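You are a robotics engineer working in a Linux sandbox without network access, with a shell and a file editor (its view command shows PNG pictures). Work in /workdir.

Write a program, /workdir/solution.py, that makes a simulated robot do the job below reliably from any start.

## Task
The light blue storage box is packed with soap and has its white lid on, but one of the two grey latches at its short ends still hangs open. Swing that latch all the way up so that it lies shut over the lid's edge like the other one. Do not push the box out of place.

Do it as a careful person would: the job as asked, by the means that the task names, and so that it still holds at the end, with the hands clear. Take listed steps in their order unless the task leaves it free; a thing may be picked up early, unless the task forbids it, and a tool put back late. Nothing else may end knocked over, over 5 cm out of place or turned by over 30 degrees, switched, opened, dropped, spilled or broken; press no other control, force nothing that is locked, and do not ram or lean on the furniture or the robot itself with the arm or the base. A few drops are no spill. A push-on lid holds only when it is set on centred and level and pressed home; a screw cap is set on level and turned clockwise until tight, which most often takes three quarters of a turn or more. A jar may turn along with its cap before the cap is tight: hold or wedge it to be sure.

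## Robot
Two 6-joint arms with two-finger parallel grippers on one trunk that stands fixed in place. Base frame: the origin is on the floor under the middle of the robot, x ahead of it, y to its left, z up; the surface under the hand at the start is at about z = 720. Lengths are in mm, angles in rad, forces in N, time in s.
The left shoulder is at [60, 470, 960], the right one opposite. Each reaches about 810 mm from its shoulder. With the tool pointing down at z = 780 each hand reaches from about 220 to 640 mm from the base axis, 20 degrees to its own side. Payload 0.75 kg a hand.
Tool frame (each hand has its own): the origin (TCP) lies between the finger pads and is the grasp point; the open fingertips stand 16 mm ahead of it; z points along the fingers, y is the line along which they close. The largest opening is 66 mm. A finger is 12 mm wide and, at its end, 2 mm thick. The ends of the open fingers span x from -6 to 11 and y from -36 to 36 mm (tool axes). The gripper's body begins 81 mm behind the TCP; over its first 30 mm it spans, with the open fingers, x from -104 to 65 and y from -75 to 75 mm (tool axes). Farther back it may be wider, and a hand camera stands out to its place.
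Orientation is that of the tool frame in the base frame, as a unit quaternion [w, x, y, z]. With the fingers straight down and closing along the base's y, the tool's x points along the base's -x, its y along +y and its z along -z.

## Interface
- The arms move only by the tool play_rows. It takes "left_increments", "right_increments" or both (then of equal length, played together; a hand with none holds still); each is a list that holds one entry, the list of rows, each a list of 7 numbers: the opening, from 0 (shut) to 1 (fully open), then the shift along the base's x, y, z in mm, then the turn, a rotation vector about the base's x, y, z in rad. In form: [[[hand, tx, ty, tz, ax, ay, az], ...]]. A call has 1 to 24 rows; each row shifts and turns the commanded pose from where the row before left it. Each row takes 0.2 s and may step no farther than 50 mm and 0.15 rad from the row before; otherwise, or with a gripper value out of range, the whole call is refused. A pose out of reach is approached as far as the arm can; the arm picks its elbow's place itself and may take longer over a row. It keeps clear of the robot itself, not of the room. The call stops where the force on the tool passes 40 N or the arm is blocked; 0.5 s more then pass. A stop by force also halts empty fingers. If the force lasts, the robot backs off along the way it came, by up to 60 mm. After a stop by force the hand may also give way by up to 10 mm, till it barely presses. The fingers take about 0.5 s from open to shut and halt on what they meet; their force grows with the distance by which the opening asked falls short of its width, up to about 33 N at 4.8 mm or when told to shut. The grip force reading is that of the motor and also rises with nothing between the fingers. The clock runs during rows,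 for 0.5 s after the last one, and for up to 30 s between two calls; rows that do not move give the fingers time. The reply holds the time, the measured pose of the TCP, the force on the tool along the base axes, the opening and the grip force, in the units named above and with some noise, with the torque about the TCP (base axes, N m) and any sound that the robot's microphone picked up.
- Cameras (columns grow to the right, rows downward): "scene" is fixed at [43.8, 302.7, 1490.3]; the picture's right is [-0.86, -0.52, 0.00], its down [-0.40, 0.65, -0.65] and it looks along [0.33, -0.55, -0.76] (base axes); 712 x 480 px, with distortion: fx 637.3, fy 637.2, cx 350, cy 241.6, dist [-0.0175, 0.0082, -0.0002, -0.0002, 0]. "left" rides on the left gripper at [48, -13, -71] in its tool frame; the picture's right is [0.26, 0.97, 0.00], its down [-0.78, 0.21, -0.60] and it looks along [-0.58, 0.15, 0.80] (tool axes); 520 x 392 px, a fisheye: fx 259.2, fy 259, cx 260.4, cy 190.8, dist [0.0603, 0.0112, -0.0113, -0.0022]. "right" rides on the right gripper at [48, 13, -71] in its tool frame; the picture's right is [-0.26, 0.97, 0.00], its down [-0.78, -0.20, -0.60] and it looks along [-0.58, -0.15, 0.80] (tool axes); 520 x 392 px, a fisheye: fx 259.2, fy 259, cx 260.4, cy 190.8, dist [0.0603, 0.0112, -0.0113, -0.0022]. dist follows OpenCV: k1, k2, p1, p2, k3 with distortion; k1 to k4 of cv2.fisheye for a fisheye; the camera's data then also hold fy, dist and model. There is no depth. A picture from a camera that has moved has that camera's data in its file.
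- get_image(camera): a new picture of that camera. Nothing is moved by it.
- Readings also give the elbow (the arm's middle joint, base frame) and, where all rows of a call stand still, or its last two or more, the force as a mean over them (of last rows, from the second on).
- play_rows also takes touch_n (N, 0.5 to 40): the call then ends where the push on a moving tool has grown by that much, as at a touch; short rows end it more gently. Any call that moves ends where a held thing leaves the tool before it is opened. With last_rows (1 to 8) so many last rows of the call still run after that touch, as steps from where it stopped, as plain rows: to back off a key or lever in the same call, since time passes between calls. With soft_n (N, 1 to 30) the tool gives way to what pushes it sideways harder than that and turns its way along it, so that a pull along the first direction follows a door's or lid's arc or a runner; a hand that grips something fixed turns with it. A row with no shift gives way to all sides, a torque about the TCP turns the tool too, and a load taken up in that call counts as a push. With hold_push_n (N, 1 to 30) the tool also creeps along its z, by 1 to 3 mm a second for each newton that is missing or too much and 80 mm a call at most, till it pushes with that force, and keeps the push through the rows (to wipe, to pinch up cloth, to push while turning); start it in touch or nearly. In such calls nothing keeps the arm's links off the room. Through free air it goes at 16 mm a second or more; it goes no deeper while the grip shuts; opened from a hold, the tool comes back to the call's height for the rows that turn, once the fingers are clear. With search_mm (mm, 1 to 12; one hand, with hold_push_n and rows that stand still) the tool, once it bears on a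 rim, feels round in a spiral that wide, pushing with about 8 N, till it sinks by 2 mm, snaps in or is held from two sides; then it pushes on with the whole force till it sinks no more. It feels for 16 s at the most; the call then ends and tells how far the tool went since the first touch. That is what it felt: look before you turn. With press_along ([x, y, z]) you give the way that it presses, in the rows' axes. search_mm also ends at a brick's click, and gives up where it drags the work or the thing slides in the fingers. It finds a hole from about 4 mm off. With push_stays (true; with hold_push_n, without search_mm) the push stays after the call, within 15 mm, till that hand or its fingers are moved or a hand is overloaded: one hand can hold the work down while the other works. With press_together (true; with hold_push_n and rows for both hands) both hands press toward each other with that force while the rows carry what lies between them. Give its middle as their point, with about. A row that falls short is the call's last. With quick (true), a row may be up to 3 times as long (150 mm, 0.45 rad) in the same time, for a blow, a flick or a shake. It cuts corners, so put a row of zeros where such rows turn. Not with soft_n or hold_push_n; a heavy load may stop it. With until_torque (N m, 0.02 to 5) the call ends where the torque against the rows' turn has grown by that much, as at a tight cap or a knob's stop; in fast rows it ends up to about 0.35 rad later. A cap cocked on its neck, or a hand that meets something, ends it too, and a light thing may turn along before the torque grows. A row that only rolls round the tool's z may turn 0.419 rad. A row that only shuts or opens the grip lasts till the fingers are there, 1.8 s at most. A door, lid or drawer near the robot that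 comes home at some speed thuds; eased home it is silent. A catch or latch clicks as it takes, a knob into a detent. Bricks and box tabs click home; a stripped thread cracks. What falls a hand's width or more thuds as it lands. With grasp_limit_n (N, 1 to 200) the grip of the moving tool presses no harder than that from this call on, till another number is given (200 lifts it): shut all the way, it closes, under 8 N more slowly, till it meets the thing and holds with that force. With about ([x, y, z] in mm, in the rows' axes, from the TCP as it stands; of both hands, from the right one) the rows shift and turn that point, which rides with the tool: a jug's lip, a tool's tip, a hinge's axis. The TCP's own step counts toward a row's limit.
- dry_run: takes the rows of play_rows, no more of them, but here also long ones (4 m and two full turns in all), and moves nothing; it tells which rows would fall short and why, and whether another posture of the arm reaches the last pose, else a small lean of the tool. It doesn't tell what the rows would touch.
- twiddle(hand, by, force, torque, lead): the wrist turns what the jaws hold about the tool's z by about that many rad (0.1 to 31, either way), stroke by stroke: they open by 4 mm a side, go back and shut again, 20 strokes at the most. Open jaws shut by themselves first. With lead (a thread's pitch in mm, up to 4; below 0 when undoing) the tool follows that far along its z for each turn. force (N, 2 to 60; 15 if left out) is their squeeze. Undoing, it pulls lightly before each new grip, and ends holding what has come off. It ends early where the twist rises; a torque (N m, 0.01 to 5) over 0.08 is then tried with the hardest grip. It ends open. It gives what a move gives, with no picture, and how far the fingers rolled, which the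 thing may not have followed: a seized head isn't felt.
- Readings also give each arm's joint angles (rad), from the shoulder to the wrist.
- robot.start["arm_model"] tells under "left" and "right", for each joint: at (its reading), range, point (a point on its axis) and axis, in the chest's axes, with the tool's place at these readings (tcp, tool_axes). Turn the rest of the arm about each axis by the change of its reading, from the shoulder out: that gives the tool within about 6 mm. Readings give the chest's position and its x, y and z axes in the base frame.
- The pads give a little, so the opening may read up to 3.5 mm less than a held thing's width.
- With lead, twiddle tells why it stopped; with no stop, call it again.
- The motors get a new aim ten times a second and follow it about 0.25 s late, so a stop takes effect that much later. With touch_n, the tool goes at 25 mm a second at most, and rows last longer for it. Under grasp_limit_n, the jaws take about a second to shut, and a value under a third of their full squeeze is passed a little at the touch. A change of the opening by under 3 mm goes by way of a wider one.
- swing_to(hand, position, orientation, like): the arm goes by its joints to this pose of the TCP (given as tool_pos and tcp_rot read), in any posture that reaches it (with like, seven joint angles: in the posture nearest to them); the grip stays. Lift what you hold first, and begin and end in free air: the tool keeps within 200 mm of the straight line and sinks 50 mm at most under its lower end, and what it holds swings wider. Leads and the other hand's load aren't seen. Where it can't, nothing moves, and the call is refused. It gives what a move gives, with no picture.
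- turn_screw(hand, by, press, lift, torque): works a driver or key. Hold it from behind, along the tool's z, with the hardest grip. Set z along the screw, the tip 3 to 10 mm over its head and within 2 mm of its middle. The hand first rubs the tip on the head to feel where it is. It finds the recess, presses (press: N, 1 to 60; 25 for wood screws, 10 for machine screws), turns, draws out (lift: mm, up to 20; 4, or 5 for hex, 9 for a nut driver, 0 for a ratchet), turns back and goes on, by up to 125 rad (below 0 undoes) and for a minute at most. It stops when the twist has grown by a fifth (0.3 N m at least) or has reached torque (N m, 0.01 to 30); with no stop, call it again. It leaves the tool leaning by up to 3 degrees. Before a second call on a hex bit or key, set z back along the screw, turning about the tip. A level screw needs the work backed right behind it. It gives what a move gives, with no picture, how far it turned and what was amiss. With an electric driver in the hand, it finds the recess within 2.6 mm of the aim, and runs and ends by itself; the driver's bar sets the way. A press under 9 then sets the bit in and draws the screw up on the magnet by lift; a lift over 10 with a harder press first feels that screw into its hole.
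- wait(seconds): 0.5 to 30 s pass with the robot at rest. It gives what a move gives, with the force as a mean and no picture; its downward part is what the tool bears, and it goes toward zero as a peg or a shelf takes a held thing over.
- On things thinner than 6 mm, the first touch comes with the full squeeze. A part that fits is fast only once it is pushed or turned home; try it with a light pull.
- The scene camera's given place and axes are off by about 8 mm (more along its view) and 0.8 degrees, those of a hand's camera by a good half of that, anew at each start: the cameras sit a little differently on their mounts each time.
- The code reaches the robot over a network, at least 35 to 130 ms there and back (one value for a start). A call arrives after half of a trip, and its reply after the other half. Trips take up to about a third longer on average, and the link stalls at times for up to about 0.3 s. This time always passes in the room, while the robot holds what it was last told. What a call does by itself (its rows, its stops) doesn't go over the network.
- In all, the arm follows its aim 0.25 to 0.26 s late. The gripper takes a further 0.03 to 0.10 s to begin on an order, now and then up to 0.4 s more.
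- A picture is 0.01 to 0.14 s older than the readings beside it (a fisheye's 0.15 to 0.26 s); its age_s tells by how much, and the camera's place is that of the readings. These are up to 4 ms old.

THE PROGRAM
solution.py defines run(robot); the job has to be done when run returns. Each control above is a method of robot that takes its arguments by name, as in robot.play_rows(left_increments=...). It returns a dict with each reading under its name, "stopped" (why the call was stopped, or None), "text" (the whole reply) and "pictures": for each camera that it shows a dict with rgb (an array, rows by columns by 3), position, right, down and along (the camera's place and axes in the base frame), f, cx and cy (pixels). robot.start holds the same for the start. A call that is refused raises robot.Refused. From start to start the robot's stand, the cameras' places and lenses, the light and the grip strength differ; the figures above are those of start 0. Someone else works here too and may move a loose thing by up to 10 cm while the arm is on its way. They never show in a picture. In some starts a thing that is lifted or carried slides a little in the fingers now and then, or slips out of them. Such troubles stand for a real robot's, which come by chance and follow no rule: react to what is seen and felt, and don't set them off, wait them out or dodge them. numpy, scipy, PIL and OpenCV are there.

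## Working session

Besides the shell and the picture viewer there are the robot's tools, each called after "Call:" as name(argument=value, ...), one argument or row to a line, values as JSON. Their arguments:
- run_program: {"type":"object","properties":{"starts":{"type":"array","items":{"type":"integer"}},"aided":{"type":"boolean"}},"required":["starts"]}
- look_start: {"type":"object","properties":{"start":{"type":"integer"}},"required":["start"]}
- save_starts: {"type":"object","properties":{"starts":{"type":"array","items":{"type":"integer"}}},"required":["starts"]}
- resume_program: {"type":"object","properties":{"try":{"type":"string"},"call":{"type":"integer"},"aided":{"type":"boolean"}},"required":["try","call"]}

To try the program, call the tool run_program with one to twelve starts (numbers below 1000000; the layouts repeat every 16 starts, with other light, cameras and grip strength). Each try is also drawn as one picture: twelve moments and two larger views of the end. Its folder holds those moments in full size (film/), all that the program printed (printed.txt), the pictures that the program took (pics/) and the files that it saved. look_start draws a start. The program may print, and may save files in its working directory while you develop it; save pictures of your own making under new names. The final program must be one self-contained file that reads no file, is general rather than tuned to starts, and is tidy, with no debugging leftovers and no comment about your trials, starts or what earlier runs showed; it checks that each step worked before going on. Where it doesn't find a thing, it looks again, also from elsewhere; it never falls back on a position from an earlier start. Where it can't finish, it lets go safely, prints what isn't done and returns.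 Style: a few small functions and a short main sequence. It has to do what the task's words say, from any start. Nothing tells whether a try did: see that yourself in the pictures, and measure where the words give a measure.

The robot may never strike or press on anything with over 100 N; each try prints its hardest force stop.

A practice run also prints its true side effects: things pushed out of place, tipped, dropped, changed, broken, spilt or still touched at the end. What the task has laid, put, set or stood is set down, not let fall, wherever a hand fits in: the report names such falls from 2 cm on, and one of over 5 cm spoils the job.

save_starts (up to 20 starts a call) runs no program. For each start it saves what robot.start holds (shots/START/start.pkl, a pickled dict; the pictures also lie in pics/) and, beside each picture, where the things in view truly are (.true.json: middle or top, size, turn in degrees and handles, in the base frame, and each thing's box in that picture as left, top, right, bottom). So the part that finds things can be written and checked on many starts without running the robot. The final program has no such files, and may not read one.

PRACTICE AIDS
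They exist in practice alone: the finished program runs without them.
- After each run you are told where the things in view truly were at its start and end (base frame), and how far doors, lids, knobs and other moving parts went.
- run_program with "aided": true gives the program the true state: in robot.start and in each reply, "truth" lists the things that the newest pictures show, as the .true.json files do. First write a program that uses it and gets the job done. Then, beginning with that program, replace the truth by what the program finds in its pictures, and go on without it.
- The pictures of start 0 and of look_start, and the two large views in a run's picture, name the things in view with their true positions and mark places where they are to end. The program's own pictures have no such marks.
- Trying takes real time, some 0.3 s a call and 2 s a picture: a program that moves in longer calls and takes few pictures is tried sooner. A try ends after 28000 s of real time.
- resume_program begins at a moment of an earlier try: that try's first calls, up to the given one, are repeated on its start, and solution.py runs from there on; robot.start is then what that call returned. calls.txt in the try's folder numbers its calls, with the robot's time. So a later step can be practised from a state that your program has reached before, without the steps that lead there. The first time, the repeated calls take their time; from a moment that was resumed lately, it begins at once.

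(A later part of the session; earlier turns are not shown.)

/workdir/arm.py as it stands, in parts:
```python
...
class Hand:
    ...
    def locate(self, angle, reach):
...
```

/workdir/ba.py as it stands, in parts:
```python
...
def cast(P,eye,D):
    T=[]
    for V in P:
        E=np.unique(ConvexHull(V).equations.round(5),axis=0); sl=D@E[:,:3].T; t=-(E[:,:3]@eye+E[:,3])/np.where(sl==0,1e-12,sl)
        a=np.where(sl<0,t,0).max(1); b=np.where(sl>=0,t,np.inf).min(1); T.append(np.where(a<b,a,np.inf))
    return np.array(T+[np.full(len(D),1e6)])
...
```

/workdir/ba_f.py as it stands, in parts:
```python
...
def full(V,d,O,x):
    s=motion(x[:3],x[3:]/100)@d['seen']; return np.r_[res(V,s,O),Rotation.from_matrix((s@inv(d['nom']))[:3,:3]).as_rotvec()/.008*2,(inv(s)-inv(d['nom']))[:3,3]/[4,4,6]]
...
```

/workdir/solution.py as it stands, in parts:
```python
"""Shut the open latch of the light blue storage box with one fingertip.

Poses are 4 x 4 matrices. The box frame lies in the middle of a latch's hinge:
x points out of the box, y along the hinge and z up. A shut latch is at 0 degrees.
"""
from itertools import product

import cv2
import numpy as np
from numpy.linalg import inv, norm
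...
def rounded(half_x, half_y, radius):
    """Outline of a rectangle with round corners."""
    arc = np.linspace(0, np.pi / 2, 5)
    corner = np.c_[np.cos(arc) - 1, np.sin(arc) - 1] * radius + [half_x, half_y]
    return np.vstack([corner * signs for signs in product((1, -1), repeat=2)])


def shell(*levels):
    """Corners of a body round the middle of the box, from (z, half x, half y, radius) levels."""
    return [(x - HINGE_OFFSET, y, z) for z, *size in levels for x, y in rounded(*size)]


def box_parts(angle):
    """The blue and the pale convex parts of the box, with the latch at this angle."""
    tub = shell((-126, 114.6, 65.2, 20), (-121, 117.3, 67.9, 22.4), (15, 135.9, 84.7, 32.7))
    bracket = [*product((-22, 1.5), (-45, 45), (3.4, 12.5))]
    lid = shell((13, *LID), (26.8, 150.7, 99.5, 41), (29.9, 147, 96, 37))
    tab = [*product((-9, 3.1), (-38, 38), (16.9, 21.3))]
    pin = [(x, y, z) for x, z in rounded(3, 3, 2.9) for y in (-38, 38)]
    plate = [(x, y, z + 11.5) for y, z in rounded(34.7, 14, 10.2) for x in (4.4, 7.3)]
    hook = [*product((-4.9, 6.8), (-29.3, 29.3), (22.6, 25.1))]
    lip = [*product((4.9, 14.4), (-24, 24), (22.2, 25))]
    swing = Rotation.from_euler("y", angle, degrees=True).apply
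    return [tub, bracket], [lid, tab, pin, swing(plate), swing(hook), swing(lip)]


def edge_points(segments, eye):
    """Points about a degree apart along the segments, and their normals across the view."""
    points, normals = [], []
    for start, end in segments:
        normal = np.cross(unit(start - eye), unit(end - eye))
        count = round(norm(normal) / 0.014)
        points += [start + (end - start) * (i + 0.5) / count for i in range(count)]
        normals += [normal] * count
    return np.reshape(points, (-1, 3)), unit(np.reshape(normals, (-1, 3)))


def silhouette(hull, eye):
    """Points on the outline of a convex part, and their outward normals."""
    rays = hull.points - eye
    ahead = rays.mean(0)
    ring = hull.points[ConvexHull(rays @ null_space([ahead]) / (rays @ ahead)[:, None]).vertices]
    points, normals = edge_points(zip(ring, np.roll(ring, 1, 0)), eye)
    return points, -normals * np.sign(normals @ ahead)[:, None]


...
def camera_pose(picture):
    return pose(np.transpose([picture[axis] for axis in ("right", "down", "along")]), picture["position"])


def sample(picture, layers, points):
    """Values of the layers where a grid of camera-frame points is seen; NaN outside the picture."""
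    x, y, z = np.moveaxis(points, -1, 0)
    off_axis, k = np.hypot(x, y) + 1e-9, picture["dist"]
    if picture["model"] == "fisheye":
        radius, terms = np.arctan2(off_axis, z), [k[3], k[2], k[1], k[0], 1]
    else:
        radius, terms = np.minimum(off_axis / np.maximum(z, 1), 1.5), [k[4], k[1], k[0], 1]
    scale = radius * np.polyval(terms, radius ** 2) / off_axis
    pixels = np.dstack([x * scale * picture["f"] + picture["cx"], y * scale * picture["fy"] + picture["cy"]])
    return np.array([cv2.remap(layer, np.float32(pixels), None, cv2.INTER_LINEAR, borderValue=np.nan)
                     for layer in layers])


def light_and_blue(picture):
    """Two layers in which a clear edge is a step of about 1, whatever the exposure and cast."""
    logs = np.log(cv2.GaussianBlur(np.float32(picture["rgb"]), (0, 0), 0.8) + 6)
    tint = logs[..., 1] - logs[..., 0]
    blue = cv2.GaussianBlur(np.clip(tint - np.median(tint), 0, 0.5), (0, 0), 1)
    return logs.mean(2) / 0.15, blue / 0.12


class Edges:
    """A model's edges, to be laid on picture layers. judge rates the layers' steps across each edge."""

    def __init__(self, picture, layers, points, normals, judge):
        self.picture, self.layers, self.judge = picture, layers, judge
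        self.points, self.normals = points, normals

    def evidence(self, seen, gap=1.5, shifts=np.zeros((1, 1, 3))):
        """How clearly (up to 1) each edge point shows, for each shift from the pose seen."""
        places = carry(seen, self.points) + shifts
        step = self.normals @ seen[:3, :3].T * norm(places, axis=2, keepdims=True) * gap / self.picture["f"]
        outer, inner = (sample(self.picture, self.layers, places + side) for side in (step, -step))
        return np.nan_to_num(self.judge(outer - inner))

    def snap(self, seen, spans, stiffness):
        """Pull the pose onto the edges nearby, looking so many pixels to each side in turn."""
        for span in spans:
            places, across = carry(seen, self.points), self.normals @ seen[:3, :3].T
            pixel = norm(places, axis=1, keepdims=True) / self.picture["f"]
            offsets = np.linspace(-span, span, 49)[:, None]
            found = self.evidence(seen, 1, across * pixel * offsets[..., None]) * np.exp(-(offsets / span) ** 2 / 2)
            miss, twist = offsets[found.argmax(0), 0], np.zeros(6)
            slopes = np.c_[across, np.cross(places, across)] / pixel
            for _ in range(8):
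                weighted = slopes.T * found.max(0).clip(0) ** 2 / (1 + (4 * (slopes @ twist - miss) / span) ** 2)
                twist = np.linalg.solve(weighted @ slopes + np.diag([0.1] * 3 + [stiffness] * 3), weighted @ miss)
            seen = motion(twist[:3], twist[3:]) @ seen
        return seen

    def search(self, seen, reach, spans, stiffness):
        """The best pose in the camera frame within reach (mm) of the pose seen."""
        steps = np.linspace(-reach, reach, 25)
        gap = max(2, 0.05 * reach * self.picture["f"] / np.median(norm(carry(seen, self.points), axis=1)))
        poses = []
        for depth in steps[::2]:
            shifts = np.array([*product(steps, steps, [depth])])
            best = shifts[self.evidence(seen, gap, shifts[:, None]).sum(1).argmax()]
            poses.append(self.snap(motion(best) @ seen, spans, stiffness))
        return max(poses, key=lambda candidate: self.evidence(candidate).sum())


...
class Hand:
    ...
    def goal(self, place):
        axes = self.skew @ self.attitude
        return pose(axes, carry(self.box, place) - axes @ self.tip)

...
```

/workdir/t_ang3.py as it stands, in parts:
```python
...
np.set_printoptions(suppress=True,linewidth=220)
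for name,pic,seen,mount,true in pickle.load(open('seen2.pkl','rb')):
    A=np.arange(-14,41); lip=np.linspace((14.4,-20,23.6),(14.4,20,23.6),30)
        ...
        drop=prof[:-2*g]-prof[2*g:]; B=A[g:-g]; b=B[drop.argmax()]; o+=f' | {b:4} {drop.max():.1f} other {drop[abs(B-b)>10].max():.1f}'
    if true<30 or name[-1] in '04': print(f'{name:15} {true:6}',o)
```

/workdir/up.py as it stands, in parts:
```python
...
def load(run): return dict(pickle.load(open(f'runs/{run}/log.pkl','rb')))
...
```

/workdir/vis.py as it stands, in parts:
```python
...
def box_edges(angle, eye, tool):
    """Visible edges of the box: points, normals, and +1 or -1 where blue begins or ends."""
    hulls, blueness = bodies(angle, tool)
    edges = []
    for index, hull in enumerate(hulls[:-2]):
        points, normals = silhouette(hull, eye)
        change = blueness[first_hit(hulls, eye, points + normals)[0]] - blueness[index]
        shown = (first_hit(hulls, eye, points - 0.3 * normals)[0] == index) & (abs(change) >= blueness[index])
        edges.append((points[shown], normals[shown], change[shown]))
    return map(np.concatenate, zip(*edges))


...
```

```bash
cd /workdir && cp solution.py old_solution.py && cat > final.py <<'EOF'
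"""Shut the open latch of the light blue storage box with one fingertip.

The open hand lies on its side before the end of the box. Its lower finger slides under
the latch, swings it up and presses it home, guided by a model of the box that is laid
on the hand camera's pictures.

Poses are 4 x 4 matrices. The box frame lies in the middle of a latch's hinge: x points
out of the box, y along the hinge and z up. Latch angles are in degrees, 0 when shut.
"""
from itertools import product

import cv2
import numpy as np
from numpy.linalg import inv, norm
from scipy.linalg import null_space
from scipy.spatial import ConvexHull
from scipy.spatial.transform import Rotation

# The box.
TABLE_Z = 720
HINGE_HEIGHT = 126
HINGE_OFFSET = 158          # from the middle of the box
LID = (151, 100, 41)        # half length, half width, corner radius
ALL_PARTS, LATCH_PARTS, LIP_PART = range(8), range(5, 8), 7
HANGING, RAISED_BELOW, SHUT_BELOW = 168, 30, 5

# Places of the fingertip in the box frame, as (x, z). The paths aim above the latch's
# lip, so that the soft arm bears up against it instead of pushing the box along.
OVERVIEW, APPROACH, INSPECTION, ENTRY = (90, 85), (75, 10), (45, -5), (30, -32)
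LIFT_PATH = [(15, -32), (0, -32), (-18, -32), (-18, -27), (-18, -21), (-9, -22), (-2, -21), (5, -18),
             (11, -14), (16, -9), (19, -3), (20, 3), (19, 9), (17, 14), (14.5, 17)]
PRESS_PATH = [(25, 13), (16, 14), (15, 20), (14, 25), (12, 25), (10, 25), (8, 25), (6.5, 25)]
RELEASE_PATH = [(20, 11), (40, 8)]

# The open finger on the tool's +y side: its tip, its straight edges (start, end, whether
# the same side is always the darker one) and its outer bounds.
FINGERTIP = np.array([3, 33, 16])
FINGER_EDGES = [
    ((-2.2, 33.1, 16.5), (-27.3, 39.8, -54.7), True),
    ((8.4, 32.6, 15.5), (-2.2, 33.1, 16.5), True),
    ((1.3, 34.9, -1.9), (-17.5, 39.9, -54.9), True),
    ((14.6, 50.1, -18.7), (7.2, 35.5, 16.9), False),
    ((8.4, 32.6, 15.5), (18.1, 38.7, -37.8), False),
    ((1.3, 34.9, -1.9), (10.6, 38.9, -45.8), False),
    ((-17.5, 39.9, -54.9), (13.9, 39.9, -55.3), False)]
FINGER_BOUNDS = np.array([*product((-3.5, 9.5), (32, 36.5), [17.5]), *product((-28, 22), (38, 64), [-52])])
BOTH_FINGERS = np.array([[1, 1, 1], [1, -1, 1]])

# The arm: its moving joints, and how far (rad) each stays behind its aim by weight and by friction.
JOINTS = [0, 1, 3, 4, 5, 6]
SAG = np.array([0, -24, -4, 0, -4, 0]) / 1000
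PLAY = np.array([2.5, 22, 8, 2, 4, 3]) / 1000
PITCH = 8                   # degrees by which the fingers point down
GOOD_MATCH = 0.5


class Trouble(Exception):
    """A step did not work."""


# ---- Geometry

def pose(axes, place):
    return np.vstack([np.c_[axes, place], [0, 0, 0, 1]])


def motion(shift=(0, 0, 0), turn=(0, 0, 0)):
    return pose(Rotation.from_rotvec(turn).as_matrix(), shift)


def difference(goal, start):
    """The shift and the turn that lead from one pose to another."""
    return np.r_[(goal - start)[:3, 3], Rotation.from_matrix(goal[:3, :3] @ start[:3, :3].T).as_rotvec()]


def carry(frame, points):
    return points @ frame[:3, :3].T + frame[:3, 3]


def unit(vectors):
    return vectors / norm(vectors, axis=-1, keepdims=True)


def rounded(half_x, half_y, radius):
    """Outline of a rectangle with round corners."""
    arc = np.linspace(0, np.pi / 2, 5)
    corner = np.c_[np.cos(arc) - 1, np.sin(arc) - 1] * radius + [half_x, half_y]
    return np.vstack([corner * signs for signs in product((1, -1), repeat=2)])


def shell(*levels):
    """Corners of a body round the middle of the box, from (z, half x, half y, radius) levels."""
    return [(x - HINGE_OFFSET, y, z) for z, *size in levels for x, y in rounded(*size)]


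def box_parts(angle):
    """The blue and the pale convex parts of the box, with the latch at this angle."""
    tub = shell((-126, 114.6, 65.2, 20), (-121, 117.3, 67.9, 22.4), (15, 135.9, 84.7, 32.7))
    bracket = [*product((-22, 1.5), (-45, 45), (3.4, 12.5))]
    lid = shell((13, *LID), (26.8, 150.7, 99.5, 41), (29.9, 147, 96, 37))
    tab = [*product((-9, 3.1), (-38, 38), (16.9, 21.3))]
    pin = [(x, y, z) for x, z in rounded(3, 3, 2.9) for y in (-38, 38)]
    plate = [(x, y, z + 11.5) for y, z in rounded(34.7, 14, 10.2) for x in (4.4, 7.3)]
    hook = [*product((-4.9, 6.8), (-29.3, 29.3), (22.6, 25.1))]
    lip = [*product((4.9, 14.4), (-24, 24), (22.2, 25))]
    swing = Rotation.from_euler("y", angle, degrees=True).apply
    return [tub, bracket], [lid, tab, pin, swing(plate), swing(hook), swing(lip)]


def edge_points(segments, eye):
    """Points about a degree apart along the segments, and their normals across the view."""
    points, normals = [], []
    for start, end in segments:
        normal = np.cross(unit(start - eye), unit(end - eye))
        count = round(norm(normal) / 0.014)
        points += [start + (end - start) * (i + 0.5) / count for i in range(count)]
        normals += [normal] * count
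    return np.reshape(points, (-1, 3)), unit(np.reshape(normals, (-1, 3)))


def silhouette(hull, eye):
    """Points on the outline of a convex part, and their outward normals."""
    rays = hull.points - eye
    ahead = rays.mean(0)
    ring = hull.points[ConvexHull(rays @ null_space([ahead]) / (rays @ ahead)[:, None]).vertices]
    points, normals = edge_points(zip(ring, np.roll(ring, 1, 0)), eye)
    return points, -normals * np.sign(normals @ ahead)[:, None]


def first_hit(hulls, eye, targets):
    """The part that each line of sight meets first, len(hulls) for none."""
    hit, depth = np.full(len(targets), len(hulls)), np.full(len(targets), np.inf)
    for index, hull in enumerate(hulls):
        slopes = (targets - eye) @ hull.equations[:, :3].T + 1e-12
        crossings = -(hull.equations @ [*eye, 1]) / slopes
        entries = np.where(slopes < 0, crossings, 0).max(1)
        met = entries < np.minimum(depth, np.where(slopes > 0, crossings, np.inf).min(1))
        hit[met], depth[met] = index, entries[met]
    return hit


def visible_edges(angle, eye, tool, parts):
    """Edge points of these parts, their normals, +1 or -1 where blue begins or ends, and their part."""
    blue, pale = box_parts(angle)
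    fingers = [carry(tool, FINGER_BOUNDS * side) for side in BOTH_FINGERS]
    hulls = [ConvexHull(part) for part in blue + pale + fingers]
    blueness = np.array([1] * len(blue) + [0] * len(pale) + [np.nan] * len(fingers) + [0])
    edges = []
    for part in parts:
        points, normals = silhouette(hulls[part], eye)
        change = blueness[first_hit(hulls, eye, points + normals)] - blueness[part]
        shown = (first_hit(hulls, eye, points - 0.3 * normals) == part) & (abs(change) >= blueness[part])
        edges.append((points[shown], normals[shown], change[shown], np.full(shown.sum(), part)))
    return map(np.concatenate, zip(*edges))


# ---- Pictures

def camera_pose(picture):
    return pose(np.transpose([picture[axis] for axis in ("right", "down", "along")]), picture["position"])


def sample(picture, layers, points):
    """Values of the layers where a grid of camera-frame points is seen; NaN outside the picture."""
    x, y, z = np.moveaxis(points, -1, 0)
    off_axis, k = np.hypot(x, y) + 1e-9, picture["dist"]
    if picture["model"] == "fisheye":
        radius, terms = np.arctan2(off_axis, z), [k[3], k[2], k[1], k[0], 1]
    else:
        radius, terms = np.minimum(off_axis / np.maximum(z, 1), 1.5), [k[4], k[1], k[0], 1]
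    scale = radius * np.polyval(terms, radius ** 2) / off_axis
    pixels = np.dstack([x * scale * picture["f"] + picture["cx"], y * scale * picture["fy"] + picture["cy"]])
    return np.array([cv2.remap(layer, np.float32(pixels), None, cv2.INTER_LINEAR, borderValue=np.nan)
                     for layer in layers])


def light_and_blue(picture):
    """Two layers in which a clear edge is a step of about 1, whatever the exposure and cast."""
    logs = np.log(cv2.GaussianBlur(np.float32(picture["rgb"]), (0, 0), 0.8) + 6)
    tint = logs[..., 1] - logs[..., 0]
    blue = cv2.GaussianBlur(np.clip(tint - np.median(tint), 0, 0.5), (0, 0), 1)
    return logs.mean(2) / 0.15, blue / 0.12


class Edges:
    """A model's edges, to be laid on picture layers. judge rates the layers' steps across each edge."""

    def __init__(self, picture, layers, points, normals, judge):
        self.picture, self.layers, self.judge = picture, layers, judge
        self.points, self.normals = points, normals

    def evidence(self, seen, gap=1.5, shifts=np.zeros((1, 1, 3))):
        """How clearly (up to 1) each edge point shows, for each shift from the pose seen."""
        places = carry(seen, self.points) + shifts
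        step = self.normals @ seen[:3, :3].T * norm(places, axis=2, keepdims=True) * gap / self.picture["f"]
        outer, inner = (sample(self.picture, self.layers, places + side) for side in (step, -step))
        return np.nan_to_num(self.judge(outer - inner))

    def snap(self, seen, spans, stiffness):
        """Pull the pose onto the edges nearby, looking so many pixels to each side in turn."""
        for span in spans:
            places, across = carry(seen, self.points), self.normals @ seen[:3, :3].T
            pixel = norm(places, axis=1, keepdims=True) / self.picture["f"]
            offsets = np.linspace(-span, span, 49)[:, None]
            found = self.evidence(seen, 1, across * pixel * offsets[..., None]) * np.exp(-(offsets / span) ** 2 / 2)
            miss, twist = offsets[found.argmax(0), 0], np.zeros(6)
            slopes = np.c_[across, np.cross(places, across)] / pixel
            for _ in range(8):
                weighted = slopes.T * found.max(0).clip(0) ** 2 / (1 + (4 * (slopes @ twist - miss) / span) ** 2)
                twist = np.linalg.solve(weighted @ slopes + np.diag([0.1] * 3 + [stiffness] * 3), weighted @ miss)
            seen = motion(twist[:3], twist[3:]) @ seen
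        return seen

    def search(self, seen, reach, spans, stiffness):
        """The best pose in the camera frame within reach (mm) of the pose seen."""
        steps = np.linspace(-reach, reach, 25)
        gap = max(2, 0.05 * reach * self.picture["f"] / np.median(norm(carry(seen, self.points), axis=1)))
        poses = []
        for depth in steps[::2]:
            shifts = np.array([*product(steps, steps, [depth])])
            best = shifts[self.evidence(seen, gap, shifts[:, None]).sum(1).argmax()]
            poses.append(self.snap(motion(best) @ seen, spans, stiffness))
        return max(poses, key=lambda candidate: self.evidence(candidate).sum())


def find_lid(picture):
    """Rough pose of the lid, at the hinges' height, from a picture taken from above."""
    x, y = np.mgrid[50:850:4, -600:600:4]
    plane = np.dstack([x, y, np.full(x.shape, TABLE_Z + HINGE_HEIGHT + 25)])
    white = np.log(cv2.GaussianBlur(np.float32(picture["rgb"]), (0, 0), 1).min(2) + 10)
    white = sample(picture, [white], carry(inv(camera_pose(picture)), plane))[0]
    slope = np.nan_to_num(np.gradient(white))
    bright = np.nan_to_num(np.clip(white - np.nanpercentile(white, 97) + 0.6, -0.3, 0.3))
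    features = [*slope / (norm(slope, axis=0) + 0.05), bright]
    matches = []
    for yaw in np.radians(np.arange(0, 180, 3)):
        local = np.dstack(np.mgrid[-180:181:4, -180:181:4]) @ motion(turn=(0, 0, yaw))[:2, :2]
        inside = 1 / (1 + np.exp((norm((abs(local) - LID[:2] + LID[2]).clip(0), axis=2) - LID[2]) / 2.5))
        rim = np.array(np.gradient(inside))
        kernels = [*rim / norm(rim, axis=0).sum(), inside / inside.sum()]
        score = sum(cv2.filter2D(f, -1, k, borderType=cv2.BORDER_CONSTANT) for f, k in zip(features, kernels))
        matches.append((score.max(), x.flat[score.argmax()], y.flat[score.argmax()], yaw))
    score, x, y, yaw = max(matches)
    require(score > GOOD_MATCH, "the lid is not seen")
    return motion((x, y, TABLE_Z + HINGE_HEIGHT), (0, 0, yaw))


def find_fingers(pictures, mount):
    """True pose of the tool in its camera's frame, from the fingers' edges."""
    lines = []
    for side, (start, end, signed) in product(BOTH_FINGERS, FINGER_EDGES):
        points, normals = edge_points([(start * side, end * side)], inv(mount)[:3, 3])
        lines.append((points, normals * side[1], np.full(len(points), signed)))
    points, normals, signed = map(np.concatenate, zip(*lines))
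    edges = Edges(pictures[0], [light_and_blue(picture)[0] for picture in pictures], points, normals,
                  lambda steps: np.tanh(np.where(signed, steps, abs(steps))).mean(0))
    mount = edges.search(mount, 21, (6, 5, 4, 3, 3), 1e7)
    require(edges.evidence(mount).mean() > GOOD_MATCH, "the fingers are not seen")
    return mount


class BoxView:
    """The box in a hand camera's picture. seen is its pose in the camera's frame, mount the tool's."""

    def __init__(self, picture, mount, seen):
        self.picture, self.layers, self.mount, self.seen = picture, light_and_blue(picture), mount, seen

    def edges(self, angle, pale_weight, parts=ALL_PARTS):
        camera = inv(self.seen)
        points, normals, change, part = visible_edges(angle, camera[:3, 3], camera @ self.mount, parts)
        require(len(points), "the box is out of view")
        shaded = (parts == LATCH_PARTS) & (part == LIP_PART) & (normals[:, 2] < -0.3)

        def judge(steps):
            light, blue = np.tanh(steps)
            return np.where(change, change * blue, np.where(shaded, -light, pale_weight * abs(light)))
        return Edges(self.picture, self.layers, points, normals, judge)

    def fit(self, angle, reach):
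        """Find the box within reach (mm) of where it is expected; its blue outline must then show."""
        self.seen = self.edges(angle, 0.3).search(self.seen, reach, (16, 12, 8, 6, 4), 3e3)
        for spans in ((6, 4), (3, 3), (2, 2)):
            self.seen = self.edges(angle, 1).snap(self.seen, spans, 1e3)
        outline = self.edges(angle, 0).evidence(self.seen, 2.5)
        require(outline.sum() > GOOD_MATCH * max(np.count_nonzero(outline), 50), "the box is not seen")

    def latch_angle(self):
        """The angle at which the latch's outline fits best; when raised, where its lip ends in shade."""
        def match(angle):
            found = self.edges(angle, 0.5, LATCH_PARTS).evidence(self.seen, 2)
            return found.sum() / (found.size + 10)
        rough = max(range(0, 180, 4), key=match)
        if rough > RAISED_BELOW:
            return rough
        angles, lip = np.arange(-14, 37), np.linspace((14.4, -20, 23.6), (14.4, 20, 23.6), 30)
        sweep = np.array([carry(self.seen @ motion(turn=(0, turn, 0)), lip) for turn in np.radians(angles)])
        light = np.nanmedian(sample(self.picture, self.layers, sweep)[0], axis=1)
        drop = light[:-12] - light[12:]
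        require(drop.max() > 2, "the latch's lip is not seen")
        return angles[6 + drop.argmax()]


def require(condition, complaint):
    if not condition:
        raise Trouble(complaint)
EOF
cat > t_ang4.py <<'EOF'
import pickle,time; from final import *
from multiprocessing import Pool
cv2.setNumThreads(0)
D=pickle.load(open('seen2.pkl','rb'))
def f(i):
    name,pic,seen,mount,true=D[i]; v=BoxView(pic,mount,seen); A=np.arange(0,180,4); o=f'{name:15} {true:6}'
    for parts,w,g in ((LATCH_PARTS,.5,2),([5,6,7],.5,2),([5,6,7],.5,1.5)):
        def m(a):
            try: e=v.edges(a,w,parts).evidence(seen,g)
            except Trouble: return -1
            return e.sum()/(e.size+10)
        S=np.array([m(a) for a in A]); right=(A>30)==(true>30); o+=f' | {A[S.argmax()]:4} {S.max():.2f} m{S[right].max()-S[~right].max():5.2f}'+('E' if S.min()==-1 else ' ')
    t=time.time()
    try: a=v.latch_angle()
    except Trouble as e: a=e
    return o+f' -> {a} {time.time()-t:.1f}s'
with Pool(2) as P:
    for x in P.imap(f,[i for i in range(len(D)) if D[i][0][-1] in '0a1' or D[i][0][-2]=='v']): print(x)
EOF
OMP_NUM_THREADS=1 python t_ang4.py
```

```text
015_start0 0     168.0 |  172 0.56 m 0.20  |  172 0.56 m 0.25  |  168 0.51 m 0.20  -> 172 0.3s
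015_start4 0     168.0 |  172 0.54 m 0.26  |  172 0.54 m 0.29  |  172 0.48 m 0.25  -> 172 0.4s
015_start8 0     168.0 |  172 0.53 m 0.27  |  172 0.53 m 0.30  |  168 0.47 m 0.25  -> 172 0.3s
015_start0 a     168.0 |  168 0.67 m 0.29  |  168 0.67 m 0.38  |  168 0.62 m 0.33  -> 168 0.4s
015_start4 a     168.0 |  164 0.66 m 0.27  |  164 0.66 m 0.35  |  172 0.60 m 0.29  -> 164 0.3s
015_start8 a     168.0 |  168 0.64 m 0.27  |  168 0.64 m 0.35  |  168 0.58 m 0.30  -> 168 0.4s
014_start0 p0     15.9 |    4 0.59 m 0.29  |    4 0.51 m 0.21  |   16 0.48 m 0.23  -> 14 0.3s
014_start4 p0     69.6 |   68 0.53 m 0.15  |   68 0.52 m 0.23  |   68 0.48 m 0.19  -> 68 0.5s
014_start8 p0     65.5 |   68 0.51 m 0.16  |   68 0.51 m 0.23  |   68 0.45 m 0.18  -> 68 0.3s
015_start0 p0     15.6 |    4 0.59 m 0.29  |    4 0.51 m 0.21  |   16 0.47 m 0.22  -> 13 0.3s
015_start4 p0     15.9 |   12 0.56 m 0.25  |    4 0.48 m 0.17  |    8 0.45 m 0.18  -> 13 0.3s
015_start8 p0     15.9 |    8 0.56 m 0.27  |   12 0.48 m 0.19  |    8 0.45 m 0.22  -> 12 0.4s
014_start0 q0     15.6 |    4 0.60 m 0.28  |    4 0.52 m 0.22  |   16 0.48 m 0.21  -> 14 0.3s
014_start4 q0     82.2 |   84 0.48 m 0.09  |   84 0.47 m 0.17  |   84 0.44 m 0.14  -> 84 0.3s
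014_start8 q0     76.4 |   76 0.51 m 0.14  |   76 0.51 m 0.22  |   76 0.45 m 0.19  -> 76 0.3s
015_start0 q0     -0.0 |    0 0.61 m 0.37  |    0 0.53 m 0.25  |    0 0.47 m 0.23  -> 0 0.3s
015_start4 q0      0.0 |    0 0.58 m 0.28  |    0 0.50 m 0.20  |   12 0.46 m 0.20  -> -1 0.3s
015_start8 q0     -0.0 |    0 0.56 m 0.24  |   12 0.48 m 0.19  |    0 0.44 m 0.19  -> -1 0.3s
014_start0 p1     15.9 |    8 0.52 m 0.28  |    8 0.44 m 0.18  |    8 0.42 m 0.19  -> 13 0.3s
014_start4 p1     69.6 |   72 0.57 m 0.19  |   72 0.57 m 0.27  |   72 0.52 m 0.23  -> 72 0.4s
014_start8 p1     65.5 |   68 0.52 m 0.16  |   68 0.52 m 0.24  |   68 0.47 m 0.19  -> 68 0.4s
015_start0 p1     15.6 |   12 0.52 m 0.25  |   12 0.44 m 0.17  |    8 0.42 m 0.19  -> 12 0.3s
015_start4 p1     15.9 |   12 0.56 m 0.29  |   12 0.48 m 0.18  |    8 0.45 m 0.21  -> 12 0.4s
015_start8 p1     15.9 |    8 0.55 m 0.24  |    8 0.47 m 0.16  |    8 0.44 m 0.18  -> 11 0.3s
014_start0 q1     15.6 |   12 0.53 m 0.24  |   12 0.45 m 0.17  |    8 0.42 m 0.17  -> 13 0.3s
014_start4 q1     82.2 |   84 0.52 m 0.13  |   84 0.52 m 0.21  |   84 0.49 m 0.19  -> 84 0.3s
014_start8 q1     76.4 |   80 0.45 m 0.08  |   80 0.45 m 0.16  |   80 0.41 m 0.13  -> 80 0.3s
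015_start0 q1     -0.0 |    0 0.55 m 0.23  |   12 0.48 m 0.15  |    0 0.45 m 0.18  -> 0 0.3s
015_start4 q1      0.0 |    0 0.58 m 0.32  |    0 0.51 m 0.20  |    0 0.48 m 0.22  -> 0 0.3s
015_start8 q1     -0.0 |    0 0.58 m 0.23  |    0 0.50 m 0.15  |    0 0.47 m 0.19  -> -1 0.3s
007_start9 0     168.0 |  168 0.64 m 0.27  |  168 0.64 m 0.34  |  168 0.58 m 0.29  -> 168 0.3s
007_start9 a     168.0 |  172 0.64 m 0.26  |  172 0.64 m 0.32  |  172 0.58 m 0.27  -> 172 0.3s
008_start5 v2    168.0 |  164 0.60 m 0.23  |  164 0.60 m 0.31  |  168 0.54 m 0.26  -> 164 0.3s
008_start5 v6    168.0 |  172 0.49 m 0.22  |  172 0.49 m 0.27  |  168 0.44 m 0.24  -> 172 0.3s
009_start5 v2     59.4 |   56 0.50 m 0.14  |   56 0.50 m 0.16  |   56 0.45 m 0.13  -> 56 0.3s
009_start5 v6     59.4 |   56 0.47 m 0.26  |   56 0.47 m 0.25  |   56 0.42 m 0.21  -> 56 0.3s
010_start5 v2     14.1 |    0 0.57 m 0.25  |    0 0.50 m 0.24  |    4 0.44 m 0.22  -> 10 0.3s
010_start5 v6     14.1 |   12 0.48 m 0.11  |    8 0.42 m 0.04  |    8 0.39 m 0.06  -> the latch's lip is not seen 0.3s
011_start5 v2      0.1 |    0 0.55 m 0.22  |    8 0.50 m 0.21  |    8 0.45 m 0.19  -> -1 0.3s
011_start5 v6      0.1 |    0 0.48 m 0.11  |    0 0.42 m 0.06  |    0 0.40 m 0.08  -> the latch's lip is not seen 0.3s
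```

```bash
cd /workdir && python - <<'EOF'
s=open('final.py').read()
s=s.replace('ALL_PARTS, LATCH_PARTS, LIP_PART = range(8), range(5, 8), 7\n','ALL_PARTS, LATCH_PARTS = range(8), range(5, 8)\n')
s=s.replace('"""Edge points of these parts, their normals, +1 or -1 where blue begins or ends, and their part."""','"""Edge points of these parts, their normals, and +1 or -1 where blue begins or ends."""')
s=s.replace('change[shown], np.full(shown.sum(), part)))','change[shown]))')
a=s.index('        points, normals, change, part = visible_edges'); b=s.index('    def fit(')
s=s[:a]+'''        points, normals, change = visible_edges(angle, camera[:3, 3], camera @ self.mount, parts)
        require(len(points), "the box is out of view")
        return Edges(self.picture, self.layers, points, normals,
                     lambda steps: np.where(change, np.tanh(change * steps[1]), pale_weight * np.tanh(abs(steps[0]))))

'''+s[b:]
s=s[:s.index('\n\ndef require(')]
s=s.replace('''    """A step did not work."""
''','''    """A step did not work."""


def require(condition, complaint):
    if not condition:
        raise Trouble(complaint)
''')
open('final.py','w').write(s)
EOF
cat > t_wrong.py <<'EOF'
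import pickle,time,io,contextlib; from final import *
import old_solution as O; from up import load
from multiprocessing import Pool
cv2.setNumThreads(0)
D=[d for d in pickle.load(open('seen2.pkl','rb')) if d[0][-1] in '0a']
for run in ('015_start0','015_start4','015_start8'):
  for t in 'bc':
    L=load(run)
    class R: start=L['start']
    r=L[t]; h=O.Hand(R,'left',r['box']); h.skew=r['skew']; h.mount=L['c']['mount']; h.state=r['last']; h.pictures.append(r['pictures']['left'])
    with contextlib.redirect_stdout(io.StringIO()): seen=h.locate(168,15)
    D.append((run+' '+t,r['pictures']['left'],seen,h.mount,168))
def f(i):
    name,pic,seen,mount,true=D[i]; o=f'{name:15}'; rng=np.random.default_rng(i)
    for d in (3,25,50,70,100):
        a=rng.uniform(0,6.3); v=BoxView(pic,mount,seen@motion((-abs(d*np.cos(a)),d*np.sin(a),0))); 
        try: v.fit(168 if true>100 else 7,40); ok='ok'
        except Trouble: ok='NO'
        try: e=v.edges(168 if true>100 else 7,0).evidence(v.seen,2.5); q=e.sum()/max(50,np.count_nonzero(e))
        except Trouble: q=-1
        err=norm(carry(inv(v.seen)@mount,FINGERTIP)-carry(inv(seen)@mount,FINGERTIP))
        o+=f' | {ok} q{q:5.2f} e{err:5.1f}'+('!' if ok=='ok' and err>3 else ' ')
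    return o
with Pool(2) as P:
    for x in P.imap(f,range(len(D))): print(x)
EOF
time OMP_NUM_THREADS=1 python t_wrong.py
```

```text
015_start0 0    | ok q 0.84 e  0.1  | ok q 0.84 e  0.1  | ok q 0.84 e  0.0  | ok q 0.84 e  0.0  | ok q 0.84 e  0.6 
015_start4 0    | ok q 0.83 e  0.4  | ok q 0.83 e  0.5  | ok q 0.83 e  0.3  | ok q 0.83 e  0.4  | NO q 0.26 e 55.7 
015_start8 0    | ok q 0.84 e  0.6  | ok q 0.84 e  0.1  | ok q 0.84 e  1.0  | ok q 0.84 e  0.1  | ok q 0.68 e 10.1!
015_start0 a    | ok q 0.84 e  0.1  | ok q 0.84 e  0.1  | ok q 0.84 e  0.1  | ok q 0.84 e  0.0  | NO q 0.25 e 68.2 
015_start4 a    | ok q 0.83 e  0.0  | ok q 0.83 e  0.1  | ok q 0.83 e  0.0  | ok q 0.83 e  0.1  | ok q 0.83 e  0.1 
015_start8 a    | ok q 0.84 e  0.1  | ok q 0.84 e  0.0  | ok q 0.84 e  0.1  | ok q 0.84 e  0.1  | ok q 0.84 e  0.8 
014_start0 p0   | ok q 0.85 e  0.0  | ok q 0.85 e  0.1  | ok q 0.85 e  0.0  | ok q 0.51 e 21.3! | NO q 0.32 e 68.4 
014_start4 p0   | ok q 0.57 e  0.8  | ok q 0.56 e  0.5  | ok q 0.57 e  1.0  | NO q 0.33 e 21.8  | NO q 0.21 e 64.9 
014_start8 p0   | ok q 0.55 e  2.6  | ok q 0.55 e  2.9  | ok q 0.54 e  6.7! | ok q 0.57 e  0.1  | NO q 0.30 e103.5 
015_start0 p0   | ok q 0.84 e  0.0  | ok q 0.84 e  0.1  | ok q 0.84 e  0.1  | ok q 0.84 e  0.1  | NO q 0.40 e 81.2 
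015_start4 p0   | ok q 0.81 e  0.0  | ok q 0.80 e  0.1  | ok q 0.80 e  0.1  | ok q 0.50 e 24.6! | ok q 0.73 e  5.9!
015_start8 p0   | ok q 0.81 e  0.0  | ok q 0.81 e  0.0  | ok q 0.81 e  0.0  | ok q 0.81 e  0.1  | NO q 0.16 e 66.3 
014_start0 q0   | ok q 0.85 e  0.0  | ok q 0.85 e  0.0  | ok q 0.85 e  0.0  | ok q 0.85 e  0.8  | NO q 0.13 e 73.8 
014_start4 q0   | ok q 0.57 e  0.0  | ok q 0.58 e  0.5  | ok q 0.58 e  0.7  | ok q 0.54 e 10.3! | NO q 0.23 e 62.4 
014_start8 q0   | ok q 0.59 e  0.4  | ok q 0.59 e  2.0  | ok q 0.59 e  0.4  | ok q 0.59 e  0.9  | NO q 0.28 e 76.0 
015_start0 q0   | ok q 0.86 e  0.0  | ok q 0.86 e  0.0  | ok q 0.86 e  0.0  | ok q 0.86 e  0.8  | ok q 0.58 e 14.7!
015_start4 q0   | ok q 0.83 e  0.1  | ok q 0.83 e  0.0  | ok q 0.83 e  0.1  | ok q 0.76 e  6.6! | ok q 0.55 e 25.1!
015_start8 q0   | ok q 0.83 e  0.0  | ok q 0.83 e  0.0  | ok q 0.83 e  0.1  | ok q 0.82 e  0.5  | NO q 0.14 e 66.2 
007_start9 0    | ok q 0.88 e  0.2  | ok q 0.88 e  0.2  | ok q 0.88 e  0.1  | ok q 0.88 e  0.1  | ok q 0.88 e  0.2 
007_start9 a    | ok q 0.87 e  0.0  | ok q 0.87 e  0.0  | ok q 0.87 e  0.1  | ok q 0.87 e  0.0  | NO q 0.35 e 39.8 
015_start0 b    | ok q 0.79 e  0.0  | ok q 0.79 e  0.0  | ok q 0.79 e  0.0  | ok q 0.80 e  0.0  | NO q 0.34 e 66.3 
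015_start0 c    | ok q 0.74 e  0.0  | ok q 0.74 e  0.0  | ok q 0.74 e  0.0  | NO q 0.47 e 22.3  | ok q 0.50 e 50.9!
015_start4 b    | ok q 0.80 e  0.0  | ok q 0.80 e  0.0  | ok q 0.80 e  0.0  | ok q 0.80 e  0.0  | NO q 0.34 e 59.9 
015_start4 c    | ok q 0.74 e  0.0  | ok q 0.74 e  0.0  | ok q 0.74 e  0.0  | NO q 0.44 e 15.1  | NO q 0.47 e 70.7 
015_start8 b    | ok q 0.82 e  0.0  | ok q 0.82 e  0.0  | ok q 0.82 e  0.0  | ok q 0.82 e  0.0  | NO q 0.46 e 51.3 
015_start8 c    | ok q 0.79 e  0.0  | ok q 0.79 e  0.0  | ok q 0.79 e  0.1  | ok q 0.79 e  0.0  | NO q 0.47 e 61.1 
real	1m1.925s
user	1m40.741s
sys	0m12.126s
```

```bash
cd /workdir && python - <<'EOF'
s=open('final.py').read()
s=s.replace('HANGING, RAISED_BELOW, SHUT_BELOW = 168, 30, 5','HANGING, RAISED_BELOW, SHUT_BELOW = 168, 25, 5')
s=s.replace('OVERVIEW, APPROACH, INSPECTION, ENTRY = (90, 85), (75, 10), (45, -5), (30, -32)','OVERVIEW, INSPECTION, ENTRY = (90, 85), (45, -5), (30, -32)')
s=s[:s.index('class BoxView')]+'''class BoxView:
    """The box in a hand camera's picture. seen is its pose in the camera's frame, mount the tool's."""

    def __init__(self, picture, mount, seen, angle):
        self.picture, self.layers = picture, light_and_blue(picture)
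        self.mount, self.seen, self.angle = mount, seen, angle

    def edges(self, angle, pale_weight, parts=ALL_PARTS):
        camera = inv(self.seen)
        points, normals, change = visible_edges(angle, camera[:3, 3], camera @ self.mount, parts)
        require(len(points), "the box is out of view")
        return Edges(self.picture, self.layers, points, normals,
                     lambda steps: np.where(change, np.tanh(change * steps[1]), pale_weight * np.tanh(abs(steps[0]))))

    def latch_match(self, angle):
        found = self.edges(angle, 0.5, LATCH_PARTS).evidence(self.seen, 2)
        return found.sum() / (found.size + 10)

    def fit(self, reach):
        """Find the box within reach (mm) of where it is expected, and the rough angle of its latch."""
        self.seen = self.edges(self.angle, 0.3).search(self.seen, reach, (16, 12, 8, 6, 4), 3e3)
        for spans in ((6, 4), (3, 3), (2, 2)):
            self.seen = self.edges(self.angle, 1).snap(self.seen, spans, 1e3)
            self.angle = max(range(0, HANGING + 1, 4), key=self.latch_match)
        outline = self.edges(self.angle, 0).evidence(self.seen, 2.5)
        require(outline.sum() > GOOD_MATCH * max(np.count_nonzero(outline), 50), "the box is not seen")

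    def latch_angle(self):
        """The latch's angle; that of a raised latch from where its lit lip gives way to shade."""
        if self.angle >= RAISED_BELOW:
            return self.angle
        angles, lip = np.arange(-14, 37), np.linspace((14.4, -20, 23.6), (14.4, 20, 23.6), 30)
        sweep = np.array([carry(self.seen @ motion(turn=(0, turn, 0)), lip) for turn in np.radians(angles)])
        light = np.nanmedian(sample(self.picture, self.layers, sweep)[0], axis=1)
        drop = light[:-12] - light[12:]
        require(drop.max() > 2, "the latch's lip is not seen")
        return angles[6 + drop.argmax()]


# ---- The arm

class Hand:
    """One arm, which steers the tip of its lower finger in the box frame.

    The tool truly points a few degrees off its readings, so the box is kept twice in terms
    of the readings: box is its pose for places, box_axes are its axes for attitudes.
    """

    def __init__(self, robot, name):
        side = 1 if name == "left" else -1
        self.robot, self.name, self.state = robot, name, robot.start
        self.tip = FINGERTIP * [1, side, 1]
        self.attitude = Rotation.from_euler("YZ", [-90 - PITCH, 90 * side], degrees=True).as_matrix()
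        self.pictures = [robot.start["pictures"][name]]
        self.mount = inv(camera_pose(self.pictures[0])) @ self.tool()
        self.aim = self.box = self.box_axes = None
        self.has_worked = False

    def tool(self):
        axes = Rotation.from_quat(np.roll(self.state[self.name + "_tcp_rot"], -1)).as_matrix()
        return pose(axes, self.state[self.name + "_tool_pos"])

    def place(self):
        return carry(inv(self.box) @ self.tool(), self.tip)

    def miss(self, x, z):
        return norm(self.place() - [x, 0, z])

    def goal(self, x, z):
        axes = self.box_axes @ self.attitude
        return pose(axes, carry(self.box, [x, 0, z]) - axes @ self.tip)

    def jacobian(self):
        model, columns = self.robot.start["arm_model"][self.name], []
        link = pose(np.transpose(self.state["chest axes"]), self.state["chest position"])
        for joint in JOINTS:
            axis, point = link[:3, :3] @ model["axis"][joint], carry(link, model["point"][joint])
            columns.append([*np.cross(axis, self.tool()[:3, 3] - point), *axis])
            turn = self.state[self.name + "_joint angles"][joint] - model["at"][joint]
            link = motion(point, axis * turn) @ motion(-point) @ link
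        return np.transpose(columns)

    def swing_before(self, box):
        """Turn the hand on its side, high up before this end of the box."""
        self.box, self.box_axes = box, box[:3, :3]
        self.aim = self.goal(*OVERVIEW)
        self.state = self.robot.swing_to(
            hand=self.name, position=self.aim[:3, 3].tolist(),
            orientation=np.roll(Rotation.from_matrix(self.aim[:3, :3]).as_quat(), 1).tolist(),
            like=[*self.state[self.name + "_joint angles"][:4], 0, -0.8, 0])
        require(not self.state["stopped"], "the swing to the box was stopped")

    def step(self, place, trim=0):
        """Move straight to a place, aiming beyond it by as much as the joints stay behind."""
        goal, jacobian = self.goal(*place), self.jacobian()
        gap = np.linalg.solve(jacobian, difference(goal, self.tool()))
        lead = jacobian @ (SAG + PLAY * np.clip(gap / 0.003, -1, 1)) + trim
        aim = pose(motion(turn=lead[3:])[:3, :3] @ goal[:3, :3], goal[:3, 3] + lead[:3])
        change = difference(aim, self.aim)
        count = min(24, int(max(norm(change[:3]) / 15, norm(change[3:]) / 0.1)) + 1)
        self.state = self.robot.play_rows(**{self.name + "_increments": [[[1, *(change / count).tolist()]] * count]})
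        cut_short = self.state["stopped"] or "out of reach" in self.state["text"]
        self.aim = self.tool() if cut_short else aim
        require(not cut_short and self.miss(*place) < 15, "the hand did not get to its place")

    def settle(self, place):
        """Move to a place in free air as exactly as the joints allow."""
        trim = 0
        for _ in range(6):
            self.step(place, trim)
            if self.miss(*place) < 1.5:
                return
            trim = trim + 0.5 * difference(self.goal(*place), self.tool())
        require(self.miss(*place) < 3, "the hand does not settle")

    def stroke(self, path):
        """Lead the fingertip along a path on the latch, and off it again."""
        self.settle(path[0])
        self.has_worked = True
        for place in path[1:] + RELEASE_PATH:
            self.step(place)

    def withdraw(self):
        x, _, z = self.place()
        self.step((max(x, OVERVIEW[0]), z))
        self.step(OVERVIEW)

    def photo(self):
        self.state = self.robot.wait(seconds=0.5)
        return take_picture(self.robot, self.name)

    def calibrate(self):
        """Measure where the fingers lie before the camera, with one more background behind them."""
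        self.pictures.append(self.photo())
        self.mount = find_fingers(self.pictures, self.mount)

    def locate_box(self, angle, reach):
        """Correct the box's pose from a new picture, expecting the latch at about this angle."""
        picture, read = self.photo(), self.tool()
        axes = self.box_axes.T @ read[:3, :3]
        view = BoxView(picture, self.mount, self.mount @ inv(pose(axes, self.place() - axes @ self.tip)), angle)
        view.fit(reach)
        tool = inv(view.seen) @ self.mount
        self.box_axes = read[:3, :3] @ tool[:3, :3].T
        heading = np.arctan2(self.box_axes[1, 0], self.box_axes[0, 0])
        self.box = motion(carry(read, self.tip), (0, 0, heading)) @ motion(-carry(tool, self.tip))
        return view

    def look_from(self, place, angle, reach=40):
        """Go to a place, correcting until a picture confirms it; returns that view."""
        for _ in range(4):
            self.settle(place)
            view = self.locate_box(angle, reach)
            if self.miss(*place) < reach / 10:
                return view
        raise Trouble("the box is seen at a new place each time")


# ---- The job

def both_ends(lid):
    """The box frames of the two short ends, first the one that faces the robot."""
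    ends = [lid @ motion(turn=(0, 0, turn)) @ motion((HINGE_OFFSET, 0, 0)) for turn in (0, np.pi)]
    return sorted(ends, key=lambda end: end[0, 3])


def shut_latch(hand):
    """Lift and press the latch before this hand until it is seen to be shut."""
    hand.calibrate()
    hand.look_from(OVERVIEW, HANGING, reach=110)
    hand.calibrate()
    angle = hand.look_from(INSPECTION, HANGING).latch_angle()
    for _ in range(4):
        if angle < SHUT_BELOW:
            break
        if angle < RAISED_BELOW:
            hand.stroke(PRESS_PATH)
        else:
            hand.look_from(ENTRY, angle)
            hand.stroke(LIFT_PATH)
        angle = hand.look_from(INSPECTION, SHUT_BELOW).latch_angle()
    require(angle < SHUT_BELOW, f"the latch is still {angle} degrees open")


def shut_open_latch(lid, left, right):
    """Go to each end with the hand on its side until the open latch has been found and shut."""
    for end in both_ends(lid):
        hand = left if end[1, 0] > 0 else right
        hand.swing_before(end)
        try:
            shut_latch(hand)
        finally:
            hand.withdraw()
        if hand.has_worked:
            return
    raise Trouble("no open latch is seen")


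def run(robot):
    left, right = Hand(robot, "left"), Hand(robot, "right")
    for camera in ("scene", "scene", "right"):
        try:
            shut_open_latch(find_lid(take_picture(robot, camera)), left, right)
        except (Trouble, robot.Refused) as trouble:
            print("Trouble:", trouble)
        else:
            print("The latch is shut.")
            return
    print("Not done: the open latch was not seen to be shut.")
'''
s=s.replace('''def camera_pose(picture):''','''def take_picture(robot, camera):
    return robot.get_image(camera=camera)["pictures"][camera]


def camera_pose(picture):''')
open('final.py','w').write(s)
EOF
cat > dev.py <<'EOF'


import pickle
LOG=[]; _run=run; _step=Hand.step; _loc=Hand.locate_box; _ff=find_fingers; _la=BoxView.latch_angle; _req=require
np.set_printoptions(suppress=True,linewidth=200)
LAST={}
def take_picture(robot,camera):
    r=robot.get_image(camera=camera); LAST['r']=r; return r['pictures'][camera]
def tr(): return [(t['now'],t['pivot']) for t in LAST['r'].get('truth') or [] if t['name']=='blue box right latch']
def step(self,place,trim=0):
    try: _step(self,place,trim)
    finally: print('step',place,'at',self.place().round(1),self.state['time_s'])
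def loc(self,angle,reach):
    b=self.place(); v=_loc(self,angle,reach); e=v.edges(v.angle,0).evidence(v.seen,2.5)
    print('locate',self.place().round(1),'change',(self.place()-b).round(1),'q %.2f'%e[e!=0].mean(),'n',np.count_nonzero(e),'rough',v.angle,tr())
    LOG.append(dict(pic=v.picture,seen=v.seen,mount=v.mount,angle=v.angle,truth=tr(),place=self.place())); return v
def find_fingers(p,m):
    ev=Edges.evidence; got=[]
    def spy(self,*a,**k): r=ev(self,*a,**k); got[:]=[r]; return r
    Edges.evidence=spy
    try: m=_ff(p,m)
    finally: Edges.evidence=ev; print('fingers',inv(m)[:3,3].round(1),'%.2f'%got[0].mean())
    return m
def la(self): a=_la(self); print('ANGLE',a,tr()); return a
Hand.step=step; Hand.locate_box=loc; BoxView.latch_angle=la
def run(robot):
    import io,contextlib
    with open('dev.txt','w') as f:
        try:
            with contextlib.redirect_stdout(f): _run(robot)
        finally: pickle.dump((robot.start,LOG),open('log.pkl','wb'))
    print(*[l.strip() for l in open('dev.txt') if l.startswith(('ANGLE','Trouble','Not','The'))],sep='; ')
EOF
cat final.py dev.py > solution.py; python -c "import solution"; wc final.py; awk 'length>120' final.py
```

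```text
  479  2747 22145 final.py
```

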